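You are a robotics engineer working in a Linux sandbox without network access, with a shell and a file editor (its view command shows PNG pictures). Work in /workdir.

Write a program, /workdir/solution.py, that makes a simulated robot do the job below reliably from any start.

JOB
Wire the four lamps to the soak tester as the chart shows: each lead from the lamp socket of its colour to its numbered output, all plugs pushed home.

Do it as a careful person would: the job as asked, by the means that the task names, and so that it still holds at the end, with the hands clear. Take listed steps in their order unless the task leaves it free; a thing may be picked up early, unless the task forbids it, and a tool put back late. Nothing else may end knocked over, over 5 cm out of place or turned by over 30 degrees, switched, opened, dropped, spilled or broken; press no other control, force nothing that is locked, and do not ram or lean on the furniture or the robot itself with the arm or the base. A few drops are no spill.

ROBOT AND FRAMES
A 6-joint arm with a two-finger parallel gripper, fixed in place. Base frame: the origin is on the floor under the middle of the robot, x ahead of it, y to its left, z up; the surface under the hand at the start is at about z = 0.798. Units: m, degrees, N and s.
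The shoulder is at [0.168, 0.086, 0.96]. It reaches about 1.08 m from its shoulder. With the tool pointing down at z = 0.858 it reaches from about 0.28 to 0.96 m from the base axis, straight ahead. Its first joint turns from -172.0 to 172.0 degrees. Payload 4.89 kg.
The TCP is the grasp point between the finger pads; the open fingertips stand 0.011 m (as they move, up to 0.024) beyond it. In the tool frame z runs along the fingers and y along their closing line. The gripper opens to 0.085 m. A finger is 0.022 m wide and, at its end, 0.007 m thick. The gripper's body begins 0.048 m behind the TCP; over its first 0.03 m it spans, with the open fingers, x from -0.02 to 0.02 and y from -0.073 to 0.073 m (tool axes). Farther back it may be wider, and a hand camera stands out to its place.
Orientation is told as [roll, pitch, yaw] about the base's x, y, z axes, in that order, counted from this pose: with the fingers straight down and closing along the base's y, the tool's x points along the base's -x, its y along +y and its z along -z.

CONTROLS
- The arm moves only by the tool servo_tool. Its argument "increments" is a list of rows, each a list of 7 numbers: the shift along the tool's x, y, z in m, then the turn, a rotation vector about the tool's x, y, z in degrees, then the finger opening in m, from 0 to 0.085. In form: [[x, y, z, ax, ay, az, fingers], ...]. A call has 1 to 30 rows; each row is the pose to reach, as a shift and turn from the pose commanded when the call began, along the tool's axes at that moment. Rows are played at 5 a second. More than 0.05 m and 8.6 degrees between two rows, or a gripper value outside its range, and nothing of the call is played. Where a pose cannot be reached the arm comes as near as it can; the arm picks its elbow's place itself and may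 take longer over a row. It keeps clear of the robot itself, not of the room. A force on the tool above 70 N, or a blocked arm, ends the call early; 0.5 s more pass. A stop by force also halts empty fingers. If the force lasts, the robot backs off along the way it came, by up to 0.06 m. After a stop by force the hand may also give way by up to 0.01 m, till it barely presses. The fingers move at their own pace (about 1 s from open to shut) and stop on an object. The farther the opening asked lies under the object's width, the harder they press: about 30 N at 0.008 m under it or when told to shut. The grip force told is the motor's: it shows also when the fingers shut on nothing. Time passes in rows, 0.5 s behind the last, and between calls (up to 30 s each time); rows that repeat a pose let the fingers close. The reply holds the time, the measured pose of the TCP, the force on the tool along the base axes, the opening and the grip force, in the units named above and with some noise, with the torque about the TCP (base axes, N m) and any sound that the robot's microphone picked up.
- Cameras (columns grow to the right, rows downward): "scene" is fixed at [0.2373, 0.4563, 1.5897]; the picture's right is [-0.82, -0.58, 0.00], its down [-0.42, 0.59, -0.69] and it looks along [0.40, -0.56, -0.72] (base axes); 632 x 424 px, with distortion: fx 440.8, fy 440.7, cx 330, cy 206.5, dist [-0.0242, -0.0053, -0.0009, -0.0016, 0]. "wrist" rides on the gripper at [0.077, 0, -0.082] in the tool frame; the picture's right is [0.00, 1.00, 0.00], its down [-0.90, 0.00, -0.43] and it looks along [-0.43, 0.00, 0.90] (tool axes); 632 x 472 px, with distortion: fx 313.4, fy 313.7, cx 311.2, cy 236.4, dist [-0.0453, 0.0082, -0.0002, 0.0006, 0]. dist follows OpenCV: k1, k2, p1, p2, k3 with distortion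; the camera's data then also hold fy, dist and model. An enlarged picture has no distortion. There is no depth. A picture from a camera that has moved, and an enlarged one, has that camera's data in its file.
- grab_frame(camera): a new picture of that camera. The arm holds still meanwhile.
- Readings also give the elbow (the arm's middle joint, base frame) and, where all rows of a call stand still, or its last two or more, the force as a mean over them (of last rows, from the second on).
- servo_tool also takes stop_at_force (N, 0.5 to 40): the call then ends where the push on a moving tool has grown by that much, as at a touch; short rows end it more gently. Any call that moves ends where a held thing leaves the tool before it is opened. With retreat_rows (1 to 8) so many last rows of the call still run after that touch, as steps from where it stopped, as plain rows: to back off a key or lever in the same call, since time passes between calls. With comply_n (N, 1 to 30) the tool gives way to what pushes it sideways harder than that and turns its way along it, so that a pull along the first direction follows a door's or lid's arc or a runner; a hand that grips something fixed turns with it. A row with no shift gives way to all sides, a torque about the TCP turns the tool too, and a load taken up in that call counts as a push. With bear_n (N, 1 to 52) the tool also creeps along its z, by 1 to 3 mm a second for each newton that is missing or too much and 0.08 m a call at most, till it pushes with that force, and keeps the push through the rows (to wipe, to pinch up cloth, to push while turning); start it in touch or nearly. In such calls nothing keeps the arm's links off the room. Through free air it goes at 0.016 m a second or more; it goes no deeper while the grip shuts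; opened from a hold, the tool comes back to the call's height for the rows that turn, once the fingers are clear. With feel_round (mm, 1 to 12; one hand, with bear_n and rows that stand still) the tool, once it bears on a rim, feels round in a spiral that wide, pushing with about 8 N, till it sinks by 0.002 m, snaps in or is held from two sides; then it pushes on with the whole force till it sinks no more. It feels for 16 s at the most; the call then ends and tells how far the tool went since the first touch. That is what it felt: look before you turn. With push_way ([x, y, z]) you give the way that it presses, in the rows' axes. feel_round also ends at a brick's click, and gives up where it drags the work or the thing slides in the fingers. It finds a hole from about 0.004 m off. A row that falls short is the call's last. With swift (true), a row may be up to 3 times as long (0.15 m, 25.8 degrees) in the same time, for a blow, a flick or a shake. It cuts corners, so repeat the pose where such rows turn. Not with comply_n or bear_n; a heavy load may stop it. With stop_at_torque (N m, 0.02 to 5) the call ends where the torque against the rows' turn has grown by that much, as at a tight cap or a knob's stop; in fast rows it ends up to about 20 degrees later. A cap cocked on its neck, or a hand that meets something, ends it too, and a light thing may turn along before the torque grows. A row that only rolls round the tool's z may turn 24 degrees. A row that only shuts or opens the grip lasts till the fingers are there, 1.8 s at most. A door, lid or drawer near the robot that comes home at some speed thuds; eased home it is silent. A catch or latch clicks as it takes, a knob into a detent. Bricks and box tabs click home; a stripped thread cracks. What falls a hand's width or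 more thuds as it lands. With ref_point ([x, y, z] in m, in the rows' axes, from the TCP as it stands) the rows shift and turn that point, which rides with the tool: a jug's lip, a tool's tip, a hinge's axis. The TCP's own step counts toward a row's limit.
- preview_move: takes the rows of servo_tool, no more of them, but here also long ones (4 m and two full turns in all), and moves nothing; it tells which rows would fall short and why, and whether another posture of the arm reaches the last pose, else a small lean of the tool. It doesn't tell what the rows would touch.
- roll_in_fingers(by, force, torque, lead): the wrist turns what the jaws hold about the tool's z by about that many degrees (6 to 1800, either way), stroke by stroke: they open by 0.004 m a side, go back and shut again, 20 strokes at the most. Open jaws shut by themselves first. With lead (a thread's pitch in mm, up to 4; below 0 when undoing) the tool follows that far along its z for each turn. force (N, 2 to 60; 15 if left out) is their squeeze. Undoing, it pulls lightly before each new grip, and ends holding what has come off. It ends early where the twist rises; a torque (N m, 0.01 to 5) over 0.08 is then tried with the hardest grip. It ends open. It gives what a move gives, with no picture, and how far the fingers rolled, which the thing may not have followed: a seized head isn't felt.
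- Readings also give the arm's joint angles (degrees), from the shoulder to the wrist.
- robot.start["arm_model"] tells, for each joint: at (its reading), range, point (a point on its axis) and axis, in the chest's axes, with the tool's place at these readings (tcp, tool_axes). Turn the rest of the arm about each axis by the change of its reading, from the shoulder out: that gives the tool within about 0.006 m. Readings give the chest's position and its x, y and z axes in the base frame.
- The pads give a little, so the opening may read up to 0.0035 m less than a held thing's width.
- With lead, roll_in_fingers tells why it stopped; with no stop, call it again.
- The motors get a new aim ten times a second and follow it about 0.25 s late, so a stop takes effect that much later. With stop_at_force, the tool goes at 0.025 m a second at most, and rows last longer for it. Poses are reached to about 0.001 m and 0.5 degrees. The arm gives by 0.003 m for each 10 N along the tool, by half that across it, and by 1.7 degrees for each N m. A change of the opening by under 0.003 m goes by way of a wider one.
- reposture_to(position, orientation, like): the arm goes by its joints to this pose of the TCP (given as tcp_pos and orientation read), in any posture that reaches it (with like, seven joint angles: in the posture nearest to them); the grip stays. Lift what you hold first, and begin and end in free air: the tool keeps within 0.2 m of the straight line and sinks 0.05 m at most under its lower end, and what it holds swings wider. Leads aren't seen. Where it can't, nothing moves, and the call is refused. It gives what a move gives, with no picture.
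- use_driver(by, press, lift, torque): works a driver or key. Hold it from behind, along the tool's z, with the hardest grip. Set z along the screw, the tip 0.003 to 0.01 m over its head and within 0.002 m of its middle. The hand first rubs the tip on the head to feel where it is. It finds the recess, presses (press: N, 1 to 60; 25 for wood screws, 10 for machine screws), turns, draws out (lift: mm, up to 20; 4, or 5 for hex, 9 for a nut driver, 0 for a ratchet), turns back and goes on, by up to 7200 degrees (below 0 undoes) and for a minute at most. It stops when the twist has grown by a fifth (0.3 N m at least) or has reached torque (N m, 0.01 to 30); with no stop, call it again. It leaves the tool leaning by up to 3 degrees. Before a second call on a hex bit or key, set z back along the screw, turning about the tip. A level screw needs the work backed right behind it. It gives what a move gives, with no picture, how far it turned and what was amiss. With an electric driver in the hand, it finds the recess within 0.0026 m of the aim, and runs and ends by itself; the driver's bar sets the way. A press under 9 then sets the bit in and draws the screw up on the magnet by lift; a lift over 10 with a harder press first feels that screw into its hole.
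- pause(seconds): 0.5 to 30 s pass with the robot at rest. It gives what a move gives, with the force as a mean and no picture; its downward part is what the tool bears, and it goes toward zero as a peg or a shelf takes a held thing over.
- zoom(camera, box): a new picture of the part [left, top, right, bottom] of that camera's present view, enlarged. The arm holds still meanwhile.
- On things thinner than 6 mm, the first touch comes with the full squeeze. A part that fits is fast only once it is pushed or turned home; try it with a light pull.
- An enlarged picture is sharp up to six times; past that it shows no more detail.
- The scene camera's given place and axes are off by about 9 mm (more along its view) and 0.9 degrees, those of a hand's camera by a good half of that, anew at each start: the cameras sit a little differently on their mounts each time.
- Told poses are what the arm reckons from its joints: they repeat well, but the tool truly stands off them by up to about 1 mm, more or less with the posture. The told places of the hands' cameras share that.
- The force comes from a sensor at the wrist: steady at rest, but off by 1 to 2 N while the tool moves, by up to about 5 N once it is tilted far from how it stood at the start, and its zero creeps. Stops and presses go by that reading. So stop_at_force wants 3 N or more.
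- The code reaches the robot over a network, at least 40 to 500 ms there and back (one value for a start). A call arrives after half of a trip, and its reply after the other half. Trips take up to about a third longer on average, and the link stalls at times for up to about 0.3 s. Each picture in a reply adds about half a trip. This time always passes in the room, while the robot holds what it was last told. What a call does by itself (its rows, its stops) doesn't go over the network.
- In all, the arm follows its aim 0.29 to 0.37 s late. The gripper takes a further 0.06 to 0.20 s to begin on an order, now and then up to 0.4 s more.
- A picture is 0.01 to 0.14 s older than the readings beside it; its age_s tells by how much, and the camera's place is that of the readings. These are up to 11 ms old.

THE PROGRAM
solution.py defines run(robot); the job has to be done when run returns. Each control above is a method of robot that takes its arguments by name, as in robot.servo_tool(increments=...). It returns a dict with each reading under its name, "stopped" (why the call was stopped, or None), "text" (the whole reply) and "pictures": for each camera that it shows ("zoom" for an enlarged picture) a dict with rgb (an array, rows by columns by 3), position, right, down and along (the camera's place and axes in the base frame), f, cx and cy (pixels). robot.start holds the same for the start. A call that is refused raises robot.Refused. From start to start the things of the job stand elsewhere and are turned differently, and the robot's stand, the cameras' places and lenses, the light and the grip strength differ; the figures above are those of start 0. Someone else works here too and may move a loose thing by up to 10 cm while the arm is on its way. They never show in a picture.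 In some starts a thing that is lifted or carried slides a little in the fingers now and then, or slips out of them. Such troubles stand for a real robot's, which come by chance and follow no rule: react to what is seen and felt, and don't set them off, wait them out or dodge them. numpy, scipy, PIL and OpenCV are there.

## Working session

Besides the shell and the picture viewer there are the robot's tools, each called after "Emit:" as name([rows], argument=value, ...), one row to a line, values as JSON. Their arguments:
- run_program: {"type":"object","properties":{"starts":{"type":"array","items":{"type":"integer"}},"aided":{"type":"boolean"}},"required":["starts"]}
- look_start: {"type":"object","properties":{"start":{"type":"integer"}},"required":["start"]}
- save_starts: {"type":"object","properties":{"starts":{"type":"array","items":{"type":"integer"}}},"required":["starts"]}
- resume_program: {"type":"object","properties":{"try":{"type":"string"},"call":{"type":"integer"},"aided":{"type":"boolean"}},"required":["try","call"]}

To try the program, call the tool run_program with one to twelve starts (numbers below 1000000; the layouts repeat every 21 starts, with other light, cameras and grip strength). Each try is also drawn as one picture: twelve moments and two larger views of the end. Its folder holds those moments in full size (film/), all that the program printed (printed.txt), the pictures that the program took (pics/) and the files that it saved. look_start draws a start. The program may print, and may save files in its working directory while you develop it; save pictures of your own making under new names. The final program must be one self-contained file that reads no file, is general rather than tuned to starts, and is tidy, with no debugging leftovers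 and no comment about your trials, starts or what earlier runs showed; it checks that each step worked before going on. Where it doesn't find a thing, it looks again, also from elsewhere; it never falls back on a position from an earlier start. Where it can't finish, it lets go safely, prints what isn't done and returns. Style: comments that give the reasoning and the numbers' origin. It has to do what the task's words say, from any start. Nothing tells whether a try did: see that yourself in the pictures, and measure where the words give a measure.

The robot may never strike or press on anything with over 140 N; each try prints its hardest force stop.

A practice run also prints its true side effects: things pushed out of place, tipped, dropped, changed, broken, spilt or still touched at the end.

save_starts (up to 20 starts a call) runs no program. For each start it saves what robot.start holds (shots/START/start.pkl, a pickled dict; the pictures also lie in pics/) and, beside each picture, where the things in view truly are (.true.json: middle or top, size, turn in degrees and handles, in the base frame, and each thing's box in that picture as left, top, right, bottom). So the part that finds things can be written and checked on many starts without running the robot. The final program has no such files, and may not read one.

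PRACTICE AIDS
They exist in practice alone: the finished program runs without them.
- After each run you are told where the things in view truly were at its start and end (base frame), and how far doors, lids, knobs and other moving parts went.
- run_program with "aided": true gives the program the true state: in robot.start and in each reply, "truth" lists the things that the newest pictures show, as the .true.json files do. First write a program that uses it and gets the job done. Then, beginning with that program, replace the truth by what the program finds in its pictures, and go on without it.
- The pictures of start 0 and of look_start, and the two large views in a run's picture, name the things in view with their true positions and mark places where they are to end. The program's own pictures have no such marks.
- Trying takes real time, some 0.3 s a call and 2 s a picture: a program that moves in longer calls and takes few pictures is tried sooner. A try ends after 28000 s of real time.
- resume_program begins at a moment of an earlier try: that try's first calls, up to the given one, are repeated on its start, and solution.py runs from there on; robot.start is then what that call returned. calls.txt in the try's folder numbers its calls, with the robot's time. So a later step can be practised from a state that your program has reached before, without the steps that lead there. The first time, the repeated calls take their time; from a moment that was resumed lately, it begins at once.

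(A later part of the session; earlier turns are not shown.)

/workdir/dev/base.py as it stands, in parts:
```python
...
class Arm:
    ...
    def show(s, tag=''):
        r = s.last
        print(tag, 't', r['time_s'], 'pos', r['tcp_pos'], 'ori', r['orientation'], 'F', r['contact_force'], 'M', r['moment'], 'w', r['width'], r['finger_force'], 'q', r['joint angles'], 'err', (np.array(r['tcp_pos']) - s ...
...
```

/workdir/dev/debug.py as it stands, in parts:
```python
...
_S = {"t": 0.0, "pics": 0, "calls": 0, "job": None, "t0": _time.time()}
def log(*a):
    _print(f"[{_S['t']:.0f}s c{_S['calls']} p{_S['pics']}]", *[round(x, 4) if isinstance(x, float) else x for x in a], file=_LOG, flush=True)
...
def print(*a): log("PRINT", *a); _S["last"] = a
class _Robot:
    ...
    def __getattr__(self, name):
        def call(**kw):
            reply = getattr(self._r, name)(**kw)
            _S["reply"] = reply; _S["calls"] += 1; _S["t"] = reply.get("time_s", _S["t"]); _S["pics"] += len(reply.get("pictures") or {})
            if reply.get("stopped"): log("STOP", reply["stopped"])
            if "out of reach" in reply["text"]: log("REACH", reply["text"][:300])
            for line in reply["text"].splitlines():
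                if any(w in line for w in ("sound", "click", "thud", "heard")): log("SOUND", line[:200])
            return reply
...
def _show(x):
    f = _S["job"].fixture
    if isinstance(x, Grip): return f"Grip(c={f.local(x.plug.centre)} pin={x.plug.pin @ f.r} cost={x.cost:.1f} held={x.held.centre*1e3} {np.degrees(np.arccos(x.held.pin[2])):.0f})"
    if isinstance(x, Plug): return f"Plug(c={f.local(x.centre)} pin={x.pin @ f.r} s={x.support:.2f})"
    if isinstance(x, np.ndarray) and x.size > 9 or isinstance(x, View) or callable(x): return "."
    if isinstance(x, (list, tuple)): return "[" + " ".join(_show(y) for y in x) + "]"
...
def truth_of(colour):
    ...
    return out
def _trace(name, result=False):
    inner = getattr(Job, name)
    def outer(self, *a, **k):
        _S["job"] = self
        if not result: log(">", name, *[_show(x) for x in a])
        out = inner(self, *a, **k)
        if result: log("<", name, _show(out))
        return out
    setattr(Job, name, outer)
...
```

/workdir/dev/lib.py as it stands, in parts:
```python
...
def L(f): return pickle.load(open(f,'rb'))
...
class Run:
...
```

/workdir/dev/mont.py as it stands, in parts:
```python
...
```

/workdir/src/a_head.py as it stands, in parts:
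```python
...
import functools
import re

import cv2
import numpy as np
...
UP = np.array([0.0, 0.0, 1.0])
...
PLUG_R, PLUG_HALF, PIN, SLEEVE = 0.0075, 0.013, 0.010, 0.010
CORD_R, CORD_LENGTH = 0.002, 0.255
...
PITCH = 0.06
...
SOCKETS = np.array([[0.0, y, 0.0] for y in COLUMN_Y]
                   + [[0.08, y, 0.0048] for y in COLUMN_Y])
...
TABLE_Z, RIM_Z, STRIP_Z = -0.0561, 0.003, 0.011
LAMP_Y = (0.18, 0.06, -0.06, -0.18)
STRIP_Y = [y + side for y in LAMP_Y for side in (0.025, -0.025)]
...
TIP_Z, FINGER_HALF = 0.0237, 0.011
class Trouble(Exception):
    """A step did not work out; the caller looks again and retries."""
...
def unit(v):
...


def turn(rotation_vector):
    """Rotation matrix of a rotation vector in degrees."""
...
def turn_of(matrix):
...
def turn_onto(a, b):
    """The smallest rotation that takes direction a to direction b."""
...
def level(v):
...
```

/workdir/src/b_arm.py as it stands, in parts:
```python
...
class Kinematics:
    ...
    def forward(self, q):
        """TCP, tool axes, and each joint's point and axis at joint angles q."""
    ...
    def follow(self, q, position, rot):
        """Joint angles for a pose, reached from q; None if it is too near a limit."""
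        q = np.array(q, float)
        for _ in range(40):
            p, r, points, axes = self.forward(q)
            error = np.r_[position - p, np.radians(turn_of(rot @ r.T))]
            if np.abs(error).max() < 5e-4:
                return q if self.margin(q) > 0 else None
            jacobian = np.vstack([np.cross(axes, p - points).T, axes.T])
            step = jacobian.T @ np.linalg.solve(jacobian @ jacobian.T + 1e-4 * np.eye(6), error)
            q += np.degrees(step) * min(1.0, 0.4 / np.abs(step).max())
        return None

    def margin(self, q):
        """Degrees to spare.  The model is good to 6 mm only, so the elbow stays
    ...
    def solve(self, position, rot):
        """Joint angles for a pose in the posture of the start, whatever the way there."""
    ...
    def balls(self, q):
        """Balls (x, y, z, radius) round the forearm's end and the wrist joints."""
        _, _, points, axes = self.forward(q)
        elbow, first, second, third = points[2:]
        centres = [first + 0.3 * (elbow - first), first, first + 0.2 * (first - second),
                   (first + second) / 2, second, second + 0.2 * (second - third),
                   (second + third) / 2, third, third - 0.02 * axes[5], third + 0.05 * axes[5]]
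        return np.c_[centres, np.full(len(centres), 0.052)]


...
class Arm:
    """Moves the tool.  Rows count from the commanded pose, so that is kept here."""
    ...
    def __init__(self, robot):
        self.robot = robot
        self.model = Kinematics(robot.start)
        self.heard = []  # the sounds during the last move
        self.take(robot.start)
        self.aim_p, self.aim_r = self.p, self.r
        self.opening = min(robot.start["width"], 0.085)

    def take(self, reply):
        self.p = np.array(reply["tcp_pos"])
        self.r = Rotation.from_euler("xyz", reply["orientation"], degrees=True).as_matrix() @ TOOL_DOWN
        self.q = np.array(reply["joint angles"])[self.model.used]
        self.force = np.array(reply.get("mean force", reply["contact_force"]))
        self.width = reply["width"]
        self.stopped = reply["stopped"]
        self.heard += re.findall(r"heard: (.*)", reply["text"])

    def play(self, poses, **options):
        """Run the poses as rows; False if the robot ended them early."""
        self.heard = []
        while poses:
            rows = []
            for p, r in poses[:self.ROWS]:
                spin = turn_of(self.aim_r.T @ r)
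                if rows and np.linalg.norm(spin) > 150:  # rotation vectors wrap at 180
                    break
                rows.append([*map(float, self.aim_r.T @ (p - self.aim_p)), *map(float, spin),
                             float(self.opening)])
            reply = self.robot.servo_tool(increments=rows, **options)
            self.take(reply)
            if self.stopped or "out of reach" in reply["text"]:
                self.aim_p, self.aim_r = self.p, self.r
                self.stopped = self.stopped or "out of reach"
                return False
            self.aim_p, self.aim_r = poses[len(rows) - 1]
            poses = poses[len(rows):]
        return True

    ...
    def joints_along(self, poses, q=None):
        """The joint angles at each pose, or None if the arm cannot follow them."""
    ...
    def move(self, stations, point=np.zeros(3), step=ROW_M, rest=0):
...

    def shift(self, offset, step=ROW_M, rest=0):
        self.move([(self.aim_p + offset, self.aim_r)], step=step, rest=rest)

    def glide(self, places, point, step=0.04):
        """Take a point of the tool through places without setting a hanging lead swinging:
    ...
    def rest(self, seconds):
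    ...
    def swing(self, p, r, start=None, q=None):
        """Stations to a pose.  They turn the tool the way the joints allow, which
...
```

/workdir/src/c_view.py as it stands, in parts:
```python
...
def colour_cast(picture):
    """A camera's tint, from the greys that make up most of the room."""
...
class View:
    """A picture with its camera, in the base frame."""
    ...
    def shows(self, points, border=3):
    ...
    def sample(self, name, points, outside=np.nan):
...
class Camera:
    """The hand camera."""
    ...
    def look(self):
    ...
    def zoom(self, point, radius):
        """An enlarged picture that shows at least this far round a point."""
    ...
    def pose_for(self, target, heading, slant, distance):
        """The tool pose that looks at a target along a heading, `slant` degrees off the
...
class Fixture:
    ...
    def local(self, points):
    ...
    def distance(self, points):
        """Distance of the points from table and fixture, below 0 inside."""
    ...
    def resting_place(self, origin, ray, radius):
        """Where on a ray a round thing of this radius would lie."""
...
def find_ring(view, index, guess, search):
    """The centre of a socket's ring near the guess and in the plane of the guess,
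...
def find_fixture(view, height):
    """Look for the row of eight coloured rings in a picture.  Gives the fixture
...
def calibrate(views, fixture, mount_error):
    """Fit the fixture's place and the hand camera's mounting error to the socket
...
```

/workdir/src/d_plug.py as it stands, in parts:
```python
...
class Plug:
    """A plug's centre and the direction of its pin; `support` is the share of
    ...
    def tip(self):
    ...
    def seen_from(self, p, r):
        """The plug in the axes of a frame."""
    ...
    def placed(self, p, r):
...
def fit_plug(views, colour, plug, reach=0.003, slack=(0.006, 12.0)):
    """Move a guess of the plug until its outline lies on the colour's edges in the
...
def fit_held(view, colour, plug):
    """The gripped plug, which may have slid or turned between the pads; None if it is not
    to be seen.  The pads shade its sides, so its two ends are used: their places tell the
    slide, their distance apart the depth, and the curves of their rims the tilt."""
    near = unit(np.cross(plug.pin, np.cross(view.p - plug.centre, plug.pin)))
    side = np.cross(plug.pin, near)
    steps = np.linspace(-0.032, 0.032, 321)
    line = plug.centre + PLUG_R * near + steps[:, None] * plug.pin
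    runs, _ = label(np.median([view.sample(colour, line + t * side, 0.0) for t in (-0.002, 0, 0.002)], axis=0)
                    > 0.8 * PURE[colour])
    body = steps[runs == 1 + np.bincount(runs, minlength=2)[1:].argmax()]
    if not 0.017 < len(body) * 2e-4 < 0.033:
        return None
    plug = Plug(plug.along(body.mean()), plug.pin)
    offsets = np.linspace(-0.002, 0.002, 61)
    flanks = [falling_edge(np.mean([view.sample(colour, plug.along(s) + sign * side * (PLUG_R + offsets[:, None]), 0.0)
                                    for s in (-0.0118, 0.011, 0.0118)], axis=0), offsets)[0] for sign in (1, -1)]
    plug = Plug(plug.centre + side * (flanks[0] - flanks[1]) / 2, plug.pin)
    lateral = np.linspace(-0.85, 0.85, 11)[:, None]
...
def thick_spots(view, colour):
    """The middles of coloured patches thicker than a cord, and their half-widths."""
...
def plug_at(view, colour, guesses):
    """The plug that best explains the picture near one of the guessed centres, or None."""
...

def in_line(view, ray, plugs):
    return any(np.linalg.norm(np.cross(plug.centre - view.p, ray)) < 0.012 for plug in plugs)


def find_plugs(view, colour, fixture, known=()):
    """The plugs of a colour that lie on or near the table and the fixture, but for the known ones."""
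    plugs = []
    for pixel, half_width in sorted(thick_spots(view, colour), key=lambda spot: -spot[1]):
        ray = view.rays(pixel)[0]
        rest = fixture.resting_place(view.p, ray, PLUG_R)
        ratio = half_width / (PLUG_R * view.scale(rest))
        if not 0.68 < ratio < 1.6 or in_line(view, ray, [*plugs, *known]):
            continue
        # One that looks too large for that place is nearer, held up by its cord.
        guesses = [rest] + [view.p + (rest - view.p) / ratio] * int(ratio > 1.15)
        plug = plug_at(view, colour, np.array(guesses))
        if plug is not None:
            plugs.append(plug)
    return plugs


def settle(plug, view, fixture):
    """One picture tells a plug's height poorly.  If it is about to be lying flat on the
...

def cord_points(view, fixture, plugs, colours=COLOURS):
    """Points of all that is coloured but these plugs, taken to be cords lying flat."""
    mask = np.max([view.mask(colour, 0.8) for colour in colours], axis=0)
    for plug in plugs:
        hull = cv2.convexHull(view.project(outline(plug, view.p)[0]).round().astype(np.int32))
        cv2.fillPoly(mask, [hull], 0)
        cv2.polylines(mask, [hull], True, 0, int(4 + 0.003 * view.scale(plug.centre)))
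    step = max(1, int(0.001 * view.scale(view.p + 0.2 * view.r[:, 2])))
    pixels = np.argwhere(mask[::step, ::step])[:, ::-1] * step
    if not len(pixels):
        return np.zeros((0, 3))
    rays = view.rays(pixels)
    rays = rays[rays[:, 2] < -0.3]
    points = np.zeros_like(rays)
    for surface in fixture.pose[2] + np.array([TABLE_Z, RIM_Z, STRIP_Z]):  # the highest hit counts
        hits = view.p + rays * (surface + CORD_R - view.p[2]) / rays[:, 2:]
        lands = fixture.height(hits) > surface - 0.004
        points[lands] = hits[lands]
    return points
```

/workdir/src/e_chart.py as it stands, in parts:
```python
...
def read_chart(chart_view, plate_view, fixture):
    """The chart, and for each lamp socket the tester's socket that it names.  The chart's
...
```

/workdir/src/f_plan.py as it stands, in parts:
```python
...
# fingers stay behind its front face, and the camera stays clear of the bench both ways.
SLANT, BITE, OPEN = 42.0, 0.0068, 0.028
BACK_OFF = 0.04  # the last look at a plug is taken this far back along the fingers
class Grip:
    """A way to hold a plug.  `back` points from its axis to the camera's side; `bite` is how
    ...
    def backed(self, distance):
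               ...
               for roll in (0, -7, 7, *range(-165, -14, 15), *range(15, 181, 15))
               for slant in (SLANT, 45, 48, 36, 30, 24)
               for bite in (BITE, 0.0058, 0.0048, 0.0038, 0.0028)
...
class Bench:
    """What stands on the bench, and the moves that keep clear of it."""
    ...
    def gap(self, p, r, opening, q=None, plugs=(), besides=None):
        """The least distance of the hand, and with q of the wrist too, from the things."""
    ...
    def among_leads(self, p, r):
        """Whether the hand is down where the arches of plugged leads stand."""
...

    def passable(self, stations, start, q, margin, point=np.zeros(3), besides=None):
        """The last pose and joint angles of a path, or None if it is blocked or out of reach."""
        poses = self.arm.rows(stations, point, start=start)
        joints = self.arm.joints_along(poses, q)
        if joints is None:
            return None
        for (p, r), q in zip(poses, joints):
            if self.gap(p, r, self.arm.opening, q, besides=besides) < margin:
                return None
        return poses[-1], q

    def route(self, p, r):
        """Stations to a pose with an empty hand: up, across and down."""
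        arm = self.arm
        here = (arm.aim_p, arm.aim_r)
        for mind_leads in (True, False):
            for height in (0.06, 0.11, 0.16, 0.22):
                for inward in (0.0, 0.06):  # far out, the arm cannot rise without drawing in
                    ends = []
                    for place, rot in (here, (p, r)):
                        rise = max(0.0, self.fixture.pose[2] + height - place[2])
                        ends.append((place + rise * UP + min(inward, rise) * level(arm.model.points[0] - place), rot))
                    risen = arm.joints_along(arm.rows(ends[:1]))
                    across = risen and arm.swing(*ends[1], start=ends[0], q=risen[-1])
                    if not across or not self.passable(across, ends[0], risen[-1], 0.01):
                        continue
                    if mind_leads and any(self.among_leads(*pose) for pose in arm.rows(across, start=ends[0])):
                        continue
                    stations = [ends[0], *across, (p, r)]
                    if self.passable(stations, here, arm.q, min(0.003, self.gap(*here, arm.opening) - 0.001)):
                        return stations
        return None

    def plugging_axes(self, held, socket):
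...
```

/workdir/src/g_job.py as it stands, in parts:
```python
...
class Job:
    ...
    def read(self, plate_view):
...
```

Emit:
resume_program(try="015_start13", call=46)

```text
start 13: the program ran to its end; ended at 105 s after 5 calls; force stops 0; side effects: sk orange lead0 a is still touched; picture: runs/018_start13/film.png
truly, at the start (base frame, m): orange test lead middle [0.329, 0.455, 0.743]; orange plug middle [0.22, 0.357, 0.747], turned -48.0 degrees; orange plug middle [0.439, 0.552, 0.747], turned -48.0 degrees; blue test lead middle [0.755, 0.043, 0.743]; blue plug middle [0.657, -0.066, 0.747], turned -42.0 degrees; blue plug middle [0.853, 0.152, 0.747], turned -42.0 degrees; orange test lead middle [0.301, 0.487, 0.743]; orange plug middle [0.199, 0.386, 0.747], turned -45.0 degrees; orange plug middle [0.402, 0.589, 0.747], turned -45.0 degrees; blue test lead middle [0.795, 0.027, 0.743]; blue plug middle [0.696, -0.078, 0.747], turned -43.0 degrees; blue plug middle [0.892, 0.132, 0.747], turned -43.0 degrees; orange test lead middle [0.304, 0.59, 0.743]; orange plug middle [0.215, 0.472, 0.747], turned -37.0 degrees; orange plug middle [0.393, 0.706, 0.747], turned -37.0 degrees; blue test lead middle [0.9, 0.07, 0.743]
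truly, at the end (base frame, m): orange test lead middle [0.327, 0.384, 1.006]; orange plug middle [0.284, 0.421, 1.075], turned -100.0 degrees; orange plug middle [0.336, 0.377, 0.862], turned -161.0 degrees; blue test lead middle [0.677, 0.156, 0.833]; blue plug middle [0.732, 0.223, 0.813], turned -113.0 degrees; orange test lead middle [0.301, 0.487, 0.743]; orange plug middle [0.199, 0.386, 0.747], turned -45.0 degrees; orange plug middle [0.402, 0.589, 0.747], turned -45.0 degrees; blue test lead middle [0.797, 0.022, 0.743]; blue plug middle [0.697, -0.08, 0.748], turned -49.0 degrees; blue plug middle [0.892, 0.13, 0.748], turned -42.0 degrees; orange test lead middle [0.304, 0.59, 0.743]; orange plug middle [0.215, 0.472, 0.747], turned -37.0 degrees; orange plug middle [0.393, 0.706, 0.747], turned -37.0 degrees; blue test lead middle [0.9, 0.07, 0.743]; blue plug middle [0.806, -0.042, 0.747], turned -40.0 degrees
time_s: 103.4
tcp_pos: [0.2732, 0.4164, 1.0942]
orientation: [23.4, -13.4, -23.1]
contact_force: [-0.3, -0.4, -0.1]
moment: [0.04, -0.05, 0.04]
width: 0.0149
finger_force: 26.6
joint angles: [48.6, -16.7, 0.0, 121.7, 131.5, 94.4, 67.9]
elbow: [-0.0258, -0.0868, 1.3668]
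out of reach, approached as far as the arm can: row 16 (row 16: the arm would meet the robot's body; short by 0.02 m and 6.0 degrees)
joints allow a turn about the tool's z of: [100.0, -240.0]
chest position: [0.0001, 0.0001, 0.96]
chest axes: [[1.0, 0.0, 0.0], [0.0, 1.0, 0.0], [0.0, 0.0, 1.0]]
[[0.04, 0, 0, 0, 0, 0, 0.0]] {'stopped': None, 'text': "would fall short: row 1 (row 1: the arm would meet the robot's body; short by 0.036 m and 0.0 degrees; another posture of the arm reaches the last pose)", 'would fall short': "row 1 (row 1: the arm would meet the robot's body; short by 0.036 m and 0.0 degrees; another posture of the arm reaches the last pose)"}
[[0, 0.04, 0, 0, 0, 0, 0.0]] {'stopped': None, 'text': 'every row is in reach', 'every row is in reach': ''}
[[0, 0, -0.04, 0, 0, 0, 0.0]] {'stopped': None, 'text': "would fall short: row 1 (row 1: the arm would meet the robot's body; short by 0.04 m and 0.0 degrees; no clear posture reaches the last pose from here; it does with the tool turned by [-13.0, 6.0, -3.0] degrees about the base axes)", 'would fall short': "row 1 (row 1: the arm would meet the robot's body; short by 0.04 m and 0.0 degrees; no clear posture reaches the last pose from here; it does with the tool turned by [-13.0, 6.0, -3.0] degrees about the base axes)"}
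[[-0.04, 0, 0, 0, 0, 0, 0.0], [-0.08, 0, 0, 0, 0, 0, 0.0]] {'stopped': None, 'text': 'every row is in reach', 'every row is in reach': ''}
[[0, -0.04, 0, 0, 0, 0, 0.0]] {'stopped': None, 'text': "would fall short: row 1 (row 1: the arm would meet the robot's body; short by 0.04 m and 0.0 degrees; no clear posture reaches the last pose from here; it does with the tool turned by [-13.0, 6.0, -3.0] degrees about the base axes)", 'would fall short': "row 1 (row 1: the arm would meet the robot's body; short by 0.04 m and 0.0 degrees; no clear posture reaches the last pose from here; it does with the tool turned by [-13.0, 6.0, -3.0] degrees about the base axes)"}
```

```bash
cd /workdir && cat > tmp/t8.py <<'E'
exec(open('dev/lib.py').read())
class Rb: pass
rb=Rb(); rb.start=L('shots/1/start.pkl'); a=Arm(rb); R=Run('015_start1')
q=np.array([12.9,45.4,122.5,257.1,148.2,32.4]); B=a.model.balls(q)
print(np.c_[R.fx.local(B[:,:3]),R.fx.distance(B[:,:3])-B[:,3]]); print(a.model.forward(q)[0], a.model.low,a.model.high)
print(R.fx.local(a.model.forward(q)[2]))
E
python3 tmp/t8.py; timeout 500 python3 tmp/t5.py 2>&1 | grep -A5 "start \(3\|10\|11\|13\|15\|16\|17\|19\) " | cut -c1-140
```

```text
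[[-0.2339  0.198   0.1954  0.1401]
 [-0.2099  0.2034  0.0804  0.0236]
 [-0.2043  0.1786  0.0804  0.0218]
 [-0.2238  0.2653  0.0804  0.0406]
 [-0.2377  0.3273  0.0804  0.082 ]
 [-0.252   0.3415  0.0605  0.0646]
 [-0.202   0.2917  0.1301  0.0875]
 [-0.1663  0.2561  0.1797  0.12  ]
 [-0.1803  0.2704  0.1799  0.1235]
 [-0.1313  0.2204  0.1793  0.1163]]
[0.5769 0.0448 0.9733] [-170.  -95.    2.  -66. -170. -175.] [170. 112. 164. 273. 170. 175.]
[[-0.5838  0.1122  0.1652]
 [-0.614   0.2469  0.1652]
 [-0.2901  0.1854  0.4637]
 [-0.2099  0.2034  0.0804]
 [-0.2377  0.3273  0.0804]
 [-0.1663  0.2561  0.1797]]
start 3 10 J1 [-0.4861  0.1561  0.1645]
   b near (-0.18,-0.34) 0.0  (-0.18,-0.30) 0.0 
   b far  (+0.11,-0.34) 0.0  (+0.11,-0.29) 2.2 
   o near (-0.19,+0.28) ---  (-0.17,+0.35) 0.0  (-0.12,+0.46) 0.0 
   o far  (+0.10,+0.29) 3.3  (+0.12,+0.33) 1.6  (+0.16,+0.37) 0.0 
   axes [0, -12, 0, 0, 0, 0, 0, 0, -68, -60, -60, -60, -60, -60, -60, -60] 0.4
--
start 10 10 J1 [-0.5038  0.167   0.1646]
   b near (-0.21,-0.34) 0.0  (-0.18,-0.31) 0.0 
   b far  (+0.08,-0.34) 0.0  (+0.11,-0.29) 2.2 
   o near (-0.20,+0.29) 2.1  (-0.09,+0.34) 0.0  (-0.19,+0.34) 0.0 
   o far  (+0.10,+0.28) 6.1  (+0.19,+0.30) 1.6  (+0.10,+0.40) 1.6 
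   axes [0, 0, 0, 0, 0, 0, 0, 0, -68, -60, -60, -60, -60, -60, -60, -60] 0.3
start 11 10 J1 [-0.586   0.2071  0.1646]
   b near (-0.10,-0.33) 1.6  (-0.08,-0.29) 1.6 
   b far  (+0.18,-0.35) 0.0  (+0.21,-0.27) 5.3 
   o near (-0.19,+0.28) 2.2  (-0.05,+0.35) 0.0  (-0.10,+0.39) 0.0 
   o far  (+0.11,+0.28) ---  (+0.23,+0.36) 1.6  (+0.19,+0.44) 2.2 
   axes [0, 0, 0, 0, 0, 0, 0, 0, -68, -60, -60, -60, -60, -60, -60, -60] 0.5
--
start 13 10 J1 [-0.55    0.1657  0.1646]
   b near (-0.16,-0.34) 0.0  (-0.17,-0.30) 0.0 
   b far  (+0.13,-0.33) 0.0  (+0.12,-0.29) 2.2 
   o near (-0.18,+0.31) 0.0  (-0.18,+0.34) 0.0  (-0.11,+0.39) 0.0 
   o far  (+0.11,+0.29) 2.7  (+0.11,+0.34) 1.6  (+0.18,+0.43) 1.6 
   axes [0, 0, 0, 0, 0, 0, 0, 0, -68, -60, -60, -60, -60, -60, -60, -60] 0.2
--
start 15 10 J1 [-0.5777  0.2104  0.1648]
   b near (-0.20,-0.32) 0.0  (-0.08,-0.29) 1.0 
   b far  (+0.21,-0.36) 0.0  (+0.09,-0.33) 0.0 
   o near (-0.16,+0.29) 1.1  (-0.07,+0.32) 0.0  (-0.13,+0.38) 0.0 
   o far  (+0.14,+0.28) 6.5  (+0.22,+0.34) 1.6  (+0.15,+0.49) 1.6 
   axes [0, 0, 0, 0, 0, 0, 0, 0, -68, -60, -60, -60, -60, -60, -60, -60] 0.3
start 16 10 J1 [-0.5075  0.1497  0.1646]
   b near (-0.07,-0.33) 0.0  (-0.21,-0.32) 0.0 
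   b far  (+0.06,-0.39) 0.5  (+0.21,-0.26) 2.2 
   o near (-0.20,+0.30) 0.0  (-0.11,+0.33) 0.0  (-0.17,+0.39) 0.0 
   o far  (+0.09,+0.27) ---  (+0.17,+0.29) 1.6  (+0.12,+0.35) 0.5 
   axes [0, 0, 0, 0, 0, 0, 0, 0, -68, -60, -60, -60, -60, -60, -60, -60] 0.3
start 17 10 J1 [-0.5871  0.0616  0.1647]
   b near (-0.19,-0.34) 0.0  (-0.12,-0.30) 1.1 
   b far  (+0.10,-0.32) 0.0  (+0.17,-0.26) --- 
   o near (-0.16,+0.29) 1.0  (-0.17,+0.34) 0.0  (-0.21,+0.38) 0.0 
   o far  (+0.13,+0.30) 2.2  (+0.12,+0.33) 0.5  (+0.08,+0.40) 0.5 
   axes [0, 0, 0, 0, 0, 0, 0, 0, -68, -60, -60, -60, -60, -60, -60, -60] 0.3
--
start 19 10 J1 [-0.5763  0.1943  0.1646]
   b near (-0.08,-0.36) 0.0  (-0.16,-0.31) 0.0 
   b far  (+0.21,-0.33) 0.0  (+0.13,-0.31) 0.5 
   o near (-0.16,+0.27) ---  (-0.07,+0.35) 0.0  (-0.15,+0.38) 0.0 
   o far  (+0.20,+0.25) 6.0  (+0.13,+0.30) 3.8  (+0.14,+0.39) 1.1 
   axes [0, 0, 0, 0, 0, 0, 0, 0, -68, -60, -60, -60, -60, -60, -60, -60] 0.5
```

```bash
cd /workdir && cp -r src tmp/src_v1 && python3 - <<'E'
import re
def sub(path, old, new, count=1):
    s=open(path).read(); assert old in s, (path, old[:60]); open(path,'w').write(s.replace(old,new,count))

# ---- arm
p='src/b_arm.py'
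sub(p,'''        q = np.array(q, float)
        for _ in range(40):''','''        q = np.array(q, float)
        least = 0.0 if self.margin(q) > 0 else self.margin(q) - 1  # an arm at a limit may leave it
        for _ in range(40):''')
sub(p,'return q if self.margin(q) > 0 else None','return q if self.margin(q) > least else None')
sub(p,'''        centres = [first + 0.3 * (elbow - first), first, first + 0.2 * (first - second),
                   (first + second) / 2, second, second + 0.2 * (second - third),
                   (second + third) / 2, third, third - 0.02 * axes[5], third + 0.05 * axes[5]]
        return np.c_[centres, np.full(len(centres), 0.052)]''','''        forearm = [first + 0.3 * (elbow - first), first, first + 0.35 * (first - second)]
        wrist = [(first + second) / 2, second, second + 0.2 * (second - third),
                 (second + third) / 2, third, third - 0.02 * axes[5], third + 0.05 * axes[5]]
        return np.c_[forearm + wrist, [0.075] * len(forearm) + [0.052] * len(wrist)]''')
sub(p,'''        self.heard = []  # the sounds during the last move
''','''        self.sounds = Counter()  # how often each sound was heard
''')
sub(p,'''        self.heard += re.findall(r"heard: (.*)", reply["text"])
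''','''        for line in re.findall(r"heard: (.*)", reply["text"]):
            self.sounds.update(re.findall(r"snap|pop", line))

    def row(self, p, r):
        return [*map(float, self.aim_r.T @ (p - self.aim_p)), *map(float, turn_of(self.aim_r.T @ r)),
                float(self.opening)]

    def allows(self, poses):
        """Ask the robot whether it can follow the poses; the model does not show its stand."""
        stride = -(-len(poses) // self.ROWS)
        rows = np.array([self.row(p, r) for p, r in poses[::-stride][::-1]])
        for last, spin in zip(rows[:, 3:6], rows[1:, 3:6]):
            if np.linalg.norm(spin - last) > 180:  # go on turning the same way past half a turn
                spin *= 1 - 360 / np.linalg.norm(spin)
        return "would fall short" not in self.robot.preview_move(increments=rows.tolist())
''')
sub(p,'''        self.heard = []
        while poses:
            rows = []
            for p, r in poses[:self.ROWS]:
                spin = turn_of(self.aim_r.T @ r)
                if rows and np.linalg.norm(spin) > 150:  # rotation vectors wrap at 180
                    break
                rows.append([*map(float, self.aim_r.T @ (p - self.aim_p)), *map(float, spin),
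                             float(self.opening)])
''','''        while poses:
            rows = []
            for p, r in poses[:self.ROWS]:
                if rows and np.linalg.norm(rows[-1][3:6]) > 150:  # rotation vectors wrap at 180
                    break
                rows.append(self.row(p, r))
''')
sub(p,'''    def shift(self, offset, step=ROW_M, rest=0):
        self.move([(self.aim_p + offset, self.aim_r)], step=step, rest=rest)

''','')
sub('src/a_head.py','import re\n','import re\nfrom collections import Counter\n')

# ---- pictures
p='src/d_plug.py'
sub(p,'''    runs, _ = label(np.median([view.sample(colour, line + t * side, 0.0) for t in (-0.002, 0, 0.002)], axis=0)
                    > 0.8 * PURE[colour])
''','''    purity = np.median([view.sample(colour, line + t * side, 0.0) for t in (-0.002, 0, 0.002)], axis=0)
    # In the hand's shadow the colour is less pure than in the open.
    runs, _ = label(purity > np.clip(0.5 * np.percentile(purity, 80), 0.08, 0.8 * PURE[colour]))
''')
sub(p,'int(ratio > 1.15)','int(ratio > 1.08)')
sub(p,'''def cord_points(view, fixture, plugs, colours=COLOURS):
    """Points of all that is coloured but these plugs, taken to be cords lying flat."""
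    mask = np.max([view.mask(colour, 0.8) for colour in colours], axis=0)''','''def stands_home(view, colour, mouth):
    """Whether a plug is seen to be home in the socket.  Then its colour ends 26 mm over the
    socket and the black sleeve begins; a plug that has not snapped in stands 4 mm higher."""
    near = level(view.p - mouth)
    side = np.cross(UP, near)

    def spots(radius, heights):
        return np.array([mouth + radius * (near * np.cos(a) + side * np.sin(a)) + z * UP
                         for z in heights for a in (-0.5, 0.0, 0.5)])

    body, sleeve = spots(PLUG_R, (0.020, 0.022, 0.024)), spots(0.00475, (0.028, 0.0295))
    dark = view.sample("grey", sleeve, 255.0) < 0.75 * np.median(view.sample("grey", body, 0.0))
    return (np.mean(view.sample(colour, body, 0.0) > 0.8 * PURE[colour]) > 0.7
            and np.mean(dark & (view.sample(colour, sleeve, 1.0) < 0.8 * PURE[colour])) > 0.6)


# ---------------------------------------------------------------- cords in pictures

def cord_points(view, fixture, plugs):
    """Points of all that is coloured but these plugs, taken to be cords lying flat."""
    mask = np.max([view.mask(colour, 0.8) for colour in COLOURS], axis=0)''')
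open(p,'a').write('''

def low_cords(view, other, colour, fixture):
    """Points along the cords of a colour that lie on the bench or up to 25 mm over it.  Each
    is the lowest place on a ray of the one picture that has the colour in the other too."""
    scale = view.scale(fixture.resting_place(view.p, view.r[:, 2], CORD_R))
    depth = cv2.distanceTransform(view.mask(colour, 0.8), cv2.DIST_L2, cv2.DIST_MASK_PRECISE)
    thin = cv2.dilate(depth, np.ones((int(0.008 * scale) | 1,) * 2)) < 1.8 * CORD_R * scale  # no plug or ring
    middle = (depth > 0) & (depth >= cv2.dilate(depth, np.ones((3, 3))) - 0.3) & thin
    if not middle.any():
        return np.zeros((0, 3))
    rays = view.rays(np.argwhere(middle)[::2, ::-1])
    heights = fixture.pose[2] + np.arange(TABLE_Z + CORD_R, 0.04, 0.001)
    points = view.p + rays[:, None] * ((heights - view.p[2]) / np.minimum(rays[:, 2:], -0.2))[..., None]
    distance = np.array([fixture.distance(ray) for ray in points])
    covered = np.maximum.accumulate(distance[:, ::-1] < 0.001, axis=1)[:, ::-1]
    agree = (other.sample(colour, points, 0.0) > 0.8 * PURE[colour]) & ~covered & (distance < 0.025)
    return points[np.arange(len(points)), agree.argmax(1)][agree.any(1)]
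''')

# ---- planning
p='src/f_plan.py'
sub(p,'SLANT, BITE, OPEN = 42.0,','SLANT, BITE, OPEN = 40.0,')
sub(p,'(SLANT, 45, 48, 36, 30, 24)','(SLANT, 43, 46, 49, 35, 30, 24)')
sub(p,'''    def passable(self, stations, start, q, margin, point=np.zeros(3), besides=None):
        """The last pose and joint angles of a path, or None if it is blocked or out of reach."""
        poses = self.arm.rows(stations, point, start=start)
        joints = self.arm.joints_along(poses, q)
        if joints is None:
            return None
        for (p, r), q in zip(poses, joints):
            if self.gap(p, r, self.arm.opening, q, besides=besides) < margin:
                return None
        return poses[-1], q
''','''    def passable(self, poses, q, margin):
        """Whether the arm can follow the poses from joint angles q and keep a margin."""
        joints = self.arm.joints_along(poses, q)
        return joints is not None and all(self.gap(p, r, max(OPEN, self.arm.opening), q) >= margin
                                          for (p, r), q in zip(poses, joints))

    def clear(self, stations, point=np.zeros(3), margin=0.003):
        """Whether a path from here can be taken.  Out of a tight place, it need only not get tighter."""
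        arm = self.arm
        here = self.gap(arm.aim_p, arm.aim_r, max(OPEN, arm.opening), arm.q)
        poses = arm.rows(stations, point)
        return self.passable(poses, arm.q, min(margin, here - 0.001)) and arm.allows(poses)
''')
sub(p,'''                    if not across or not self.passable(across, ends[0], risen[-1], 0.01):
                        continue
                    if mind_leads and any(self.among_leads(*pose) for pose in arm.rows(across, start=ends[0])):
                        continue
                    stations = [ends[0], *across, (p, r)]
                    if self.passable(stations, here, arm.q, min(0.003, self.gap(*here, arm.opening) - 0.001)):
                        return stations
        return None
''','''                    poses = across and arm.rows(across, start=ends[0])
                    if (poses and self.passable(poses, risen[-1], 0.01)
                            and not (mind_leads and any(self.among_leads(*pose) for pose in poses))
                            and self.clear([ends[0], *across, (p, r)], margin=0.001)):
                        return [ends[0], *across, (p, r)]
        return None
''')
sub(p,'''        here = (arm.aim_p, arm.aim_r)
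        for mind_leads''','''        if arm.model.solve(p, r) is None:
            return None
        for mind_leads''')
sub(p,'for place, rot in (here, (p, r)):','for place, rot in ((arm.aim_p, arm.aim_r), (p, r)):')
open(p,'a').write('''
    def pinch(self, points, cords, plugs):
        """The tool pose that takes a cord from above at the first of the points where there is
        room, or None.  `cords` holds the points of all cords nearby, this one too."""
        for point in points:
            near = cords[np.linalg.norm(cords - point, axis=1) < 0.009] * [1, 1, 0]
            if len(near) < 5:
                continue
            along = level(np.linalg.svd(near - near.mean(0), full_matrices=False)[2][0])
            across = np.cross(UP, along)
            x, y = np.abs((cords - point) @ np.c_[along, across]).T
            if np.any((x < FINGER_HALF + CORD_R) & (y > 0.006) & (y < OPEN / 2 + 0.009)):
                continue
            options = []
            for r in (np.c_[along, -across, -UP], np.c_[-along, across, -UP]):
                # The tips go as deep as they can: for a cord that lies flat, down to the surface.
                for bite in (0.012, 0.009, 0.006, 0.004, 0.0025):
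                    p = point + (TIP_Z - bite) * UP
                    if min(self.gap(p, r, OPEN, None, plugs), self.gap(p, r, 0.015), self.gap(p, r, 0.004)) > -0.0007:
                        q = self.arm.model.solve(p, r)
                        if q is not None and self.arm.model.follow(q, p + 0.06 * UP, r) is not None:
                            options.append((abs(q[5]), p, r))
                        break
            if options:
                return min(options, key=lambda option: option[0])[1:]
        return None
''')
E
cat > src/g_job.py <<'E'


# ---------------------------------------------------------------- the job

class Job:
    """Each lead goes into the tester first.  On the way there its other end is laid
    on top of a lamp, where it is then picked up for the lamp's socket."""

    # Height of a carried plug over the sockets: the lead hangs 0.24 m down from it.
    CARRY_Z = 0.30
    # Where the free end is let down, as x and as y from the middle of the lamp before the
    # output: well away from the gaps between the lamps.  Later tries take other places.
    LANDINGS = ((-0.11, -0.015), (-0.10, -0.025), (-0.115, 0.02), (-0.09, -0.02), (-0.125, -0.02), (-0.10, 0.025))

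    def __init__(self, robot):
        self.arm = Arm(robot)
        self.camera = Camera(robot, self.arm)
        self.start = robot.start
        self.mishaps = (Trouble, robot.Refused)
        self.bench = self.fixture = None
        self.wiring = {}      # tester socket -> lamp socket
        self.held = None      # the gripped plug, in tool axes
        self.strayed = False  # whether a lead may have been left on the lamps
        self.misses = []      # places of plugs that could not be picked up

    def colour(self, socket):
        return COLOURS[self.wiring.get(socket, socket) % 2]

    # ---- getting about

    def go(self, stations, point=np.zeros(3), step=Arm.ROW_M):
        if not self.bench.clear(stations, point):
            raise Trouble("the way is not clear")
        self.arm.move(stations, point, step)

    def travel(self, p, r):
        stations = self.bench.route(p, r)
        if stations is None:
            raise Trouble("no clear way to the next place")
        self.arm.move(stations, rest=1)

    def aim(self, target, heading, slant, distance):
        """Point the camera at a place, from as near the wanted side as the arm allows."""
        self.arm.opening = 0.0  # shut fingers hide least, and hook no cord
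        for turned, steeper in ((0, 0), (25, 0), (-25, 0), (0, 12), (0, -12), (50, 0), (-50, 0), (90, 0), (-90, 0)):
            stations = self.bench.route(*self.camera.pose_for(
                target, self.fixture.heading(heading + turned), slant + steeper, distance))
            if stations is not None:
                return self.arm.move(stations, rest=1)
        raise Trouble("no clear way to a viewpoint")

    def picture(self, target, heading, slant, distance, radius):
        self.aim(target, heading, slant, distance)
        return self.camera.zoom(target, radius)

    def withdraw(self):
        """Open, and draw the fingers back along themselves so that they hook no cord."""
        arm = self.arm
        arm.grip(max(OPEN, arm.opening))
        self.held = None
        back = -arm.aim_r[:, 2]
        for offset in (0.08 * back, 0.05 * back, 0.025 * back + 0.03 * UP, 0.04 * UP):
            stations = [(arm.aim_p + offset, arm.aim_r)]
            if self.bench.clear(stations, margin=-0.001):
                return arm.move(stations, step=0.025)

    # ---- finding the fixture and reading the chart

    def sight_fixture(self):
        """The fixture's rough place, from the first pictures or from a look round."""
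        arm, height = self.arm, 0.798  # the height that the task gives
        scene = self.start["pictures"]["scene"]
        views = [self.camera.look(), View(scene, colour_cast(scene))]
        fixture = max((find_fixture(view, height) for view in views), key=lambda found: found[1])[0]
        shoulder = arm.model.points[0]
        for bearing in (0, -45, -90, 0, 45, 90):
            heading = turn(UP * bearing)[:, 0]
            target = np.r_[(shoulder + 0.55 * heading)[:2], height]
            stations = fixture is None and arm.swing(*self.camera.pose_for(target, heading, 20, 0.5))
            if stations and arm.allows(arm.rows(stations)):
                arm.move(stations, rest=1)
                fixture = find_fixture(self.camera.look(), height)[0]
        if fixture is None:
            raise Trouble("the lamp board is not in sight")
        return fixture

    def place(self, fixture):
        self.bench = self.bench or Bench(self.arm, fixture)
        self.fixture = self.bench.fixture = fixture

    def survey(self, aside):
        """Measure the fixture's place and the camera's mounting error, and read the chart.
        All viewpoints are turned by `aside` degrees."""
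        self.place(self.sight_fixture())
        # A part of the row can be mistaken for its neighbour, so all eight rings must show.
        for slant in (12, 28, 40):
            self.aim(self.fixture.at([0.04, 0, 0]), aside, slant, 0.42)
            views = [self.camera.look()]
            fixture, rings = find_fixture(views[0], self.fixture.pose[2])
            if fixture is not None:
                self.place(fixture)
            if rings == 8:
                break
        else:
            raise Trouble("the row of lamp sockets is not all in sight")
        for heading, slant, distance in ((-90, 12, 0.42), (-75, 45, 0.19), (0, 45, 0.36)):
            self.aim(self.fixture.at([0.06, 0, 0]), heading + aside, slant, distance)
            views.append(self.camera.look())
        fixture, mount_error, misfit = calibrate(views, self.fixture, self.camera.mount_error)
        if misfit > 0.5:
            raise Trouble("the pictures of the sockets disagree")
        self.place(fixture)
        self.camera.mount_error = mount_error
        self.read(views[-1])

    def read(self, plate_view):
        middle = self.fixture.at([0.21, -0.04, 0.03])
        for heading, slant, radius in ((0, 38, 0.21), (0, 28, 0.3), (-20, 35, 0.25), (20, 35, 0.25)):
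            chart_view = self.picture(middle, heading, slant, 0.46, radius)
            for plate in (plate_view, chart_view):
                try:
                    self.bench.chart, outputs = read_chart(chart_view, plate, self.fixture)
                except Trouble as trouble:
                    print(f"Reading the chart: {trouble}.")
                    continue
                self.wiring = {output: lamp for lamp, output in enumerate(outputs)}
                return
        raise Trouble("the chart cannot be read")

    # ---- picking up

    def seated_plugs(self):
        return [self.bench.plug_in(socket) for socket in self.bench.seated]

    def loose_things(self, view, colour):
        """The loose plugs of a colour in a picture, all loose plugs, and the cords."""
        seated = self.seated_plugs()
        found = {c: [settle(plug, view, self.fixture) for plug in find_plugs(view, c, self.fixture, seated)]
                 for c in COLOURS}
        plugs = found["orange"] + found["blue"]
        return found[colour], plugs, cord_points(view, self.fixture, plugs + seated)

    def best_grip(self, plug, socket, plugs=(), cords=np.zeros((0, 3))):
        others = [other for other in plugs if np.linalg.norm(other.centre - plug.centre) > 0.012]
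        return next(self.bench.grips(plug, socket, others, cords), None)

    def missed(self, plug):
        """How often a pick went wrong at this place."""
        return sum(np.linalg.norm(place - plug.centre) < 0.01 for place in self.misses)

    def pick(self, grip, socket, side_view=None):
        """Look again from just before the grip, in case the plug was moved, and take it.
        On the lamps a side view adds the plug's height; there its own cord, which rises
        behind it, would seem to lie in the way, so only the table's cords are minded."""
        arm, colour = self.arm, self.colour(socket)
        self.misses.append(grip.plug.centre)
        arm.opening = grip.opening
        self.travel(*grip.backed(BACK_OFF))
        for _ in range(3):
            view = self.camera.zoom(grip.plug.centre, 0.04)
            mine, plugs, cords = self.loose_things(view, colour)
            plug = min(mine, key=lambda p: np.linalg.norm(p.centre - grip.plug.centre), default=None)
            if side_view is not None:
                fits = [fit_plug([view, side_view], colour, guess, reach=0.004) for guess in (grip.plug, plug) if guess]
                both = max(fits, key=lambda fit: fit.support)
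                plug, cords = both if both.support > 0.65 else plug, cords[:0]
            log("pick sees", _show(plug), truth_near(grip.plug.centre))  # DEV
            if plug is None or np.linalg.norm(plug.centre - grip.plug.centre) > 0.025:
                raise Trouble(f"the {colour} plug is not where it was")
            last, grip = grip, self.best_grip(plug, socket, plugs, cords)
            if grip is None:
                raise Trouble(f"there is no room for the fingers at the {colour} plug")
            arm.opening = grip.opening
            if np.linalg.norm(turn_of(last.r.T @ grip.r)) > 30:
                self.travel(*grip.backed(BACK_OFF))
            elif np.linalg.norm(grip.plug.centre - last.plug.centre) > 0.012:
                self.go([grip.backed(BACK_OFF)], step=0.02)
            else:
                break
        if not self.take(grip):
            raise Trouble(f"the fingers shut to {arm.width * 1000:.1f} mm, which is no plug")
        self.misses.pop()

    def close_at(self, p, r):
        """Go in along the fingers to a pose just ahead and shut them; gives the pose reached."""
        arm = self.arm
        arm.move([(p - 0.02 * r[:, 2], r)], step=0.02, rest=1)
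        free, sag = arm.force, arm.aim_p - arm.p
        arm.move([(p + sag, r)], step=0.008, rest=2)
        if np.linalg.norm(arm.force - free) > 7:
            raise Trouble("the fingers landed on something")
        reached = arm.p, arm.r
        arm.grip(0.0)
        log("closed", arm.width, arm.force - free)  # DEV
        return reached

    def take(self, grip):
        """Make a grip from just behind it; whether the fingers then hold a plug."""
        held = grip.plug.seen_from(*self.close_at(grip.p, grip.r))
        if self.has_plug():
            # The fingers centre the plug and line it up, so only its place in their plane counts.
            self.held = Plug(held.centre * [1, 0, 1], held.pin * [1, 0, 1])
        return self.has_plug()

    def has_plug(self):
        return abs(self.arm.width - 2 * PLUG_R + 0.0005) < 0.0022  # the pads give a little

    def has_anything(self):
        return self.arm.width > 0.0008

    # ---- finding a loose lead

    def table_places(self, colour):
        """Places beside the fixture to look for loose leads, the colour's usual side first."""
        side = 1 if colour == "orange" else -1
        return [self.fixture.at([0, side * y, TABLE_Z]) for y in (0.36, 0.48, -0.36, -0.48)]

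    def look_at_table(self, place):
        self.aim(place, 90 * np.sign(self.fixture.local(place)[1]), 18, 0.35)
        return self.camera.look()

    def fetch_from_table(self, socket):
        """Take a lead that lies beside the fixture by one of its plugs; False if there is none to take."""
        colour, local = self.colour(socket), self.fixture.local
        for place in self.table_places(colour):
            mine, plugs, cords = self.loose_things(self.look_at_table(place), colour)
            grips = [self.best_grip(plug, socket, plugs, cords) for plug in mine
                     if abs(local(plug.centre)[1]) > 0.24 and self.missed(plug) < 2]
            log("table", [(_show(g.plug), round(g.cost, 1)) if g else None for g in grips])  # DEV
            if any(grips):
                # The nearest lead goes first, so that no lead is dragged across another.
                self.pick(min(filter(None, grips), key=lambda grip: (
                    grip.cost + 15 * abs(local(grip.plug.centre)[1]) + 5 * self.missed(grip.plug))), socket)
                return True
        return False

    def plugs_on_lamps(self, colour, y):
        """The loose plugs that lie on top of the fixture about this y, the nearest first, each
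        with its two pictures.  One from above finds a plug; one from the side tells its height."""
        fixture = self.fixture
        place = fixture.at([-0.07, y, STRIP_Z])
        top = self.picture(place, 0, 10, 0.33, 0.15)
        log("top", truth_of(colour))  # DEV
        sockets = [self.bench.plug_in(s) for s in self.bench.seated | set(range(8))]
        lines = []
        for pixel, half_width in thick_spots(top, colour):
            ray = top.rays(pixel)[0]
            line = top.p + ray * (fixture.pose[2] + np.arange(0.0, 0.035, 0.003)[:, None] - top.p[2]) / ray[2]
            x, y, _ = fixture.local(line[5])
            if (half_width > 0.6 * PLUG_R * top.scale(line[5]) and x < 0.11 and abs(y) < 0.245
                    and not in_line(top, ray, sockets, 0.02)):
                lines.append(line)
        for line in sorted(lines, key=lambda line: np.linalg.norm(line[5] - place))[:3]:
            side = self.picture(line[5], -110, 45, 0.21, 0.07)
            plug = plug_at(side, colour, line)
            plug = plug and fit_plug([top, side], colour, plug)
            log("side", _show(plug))  # DEV
            if plug and plug.support > 0.55:
                yield plug, (top, side)

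    def fetch_from_lamps(self, socket):
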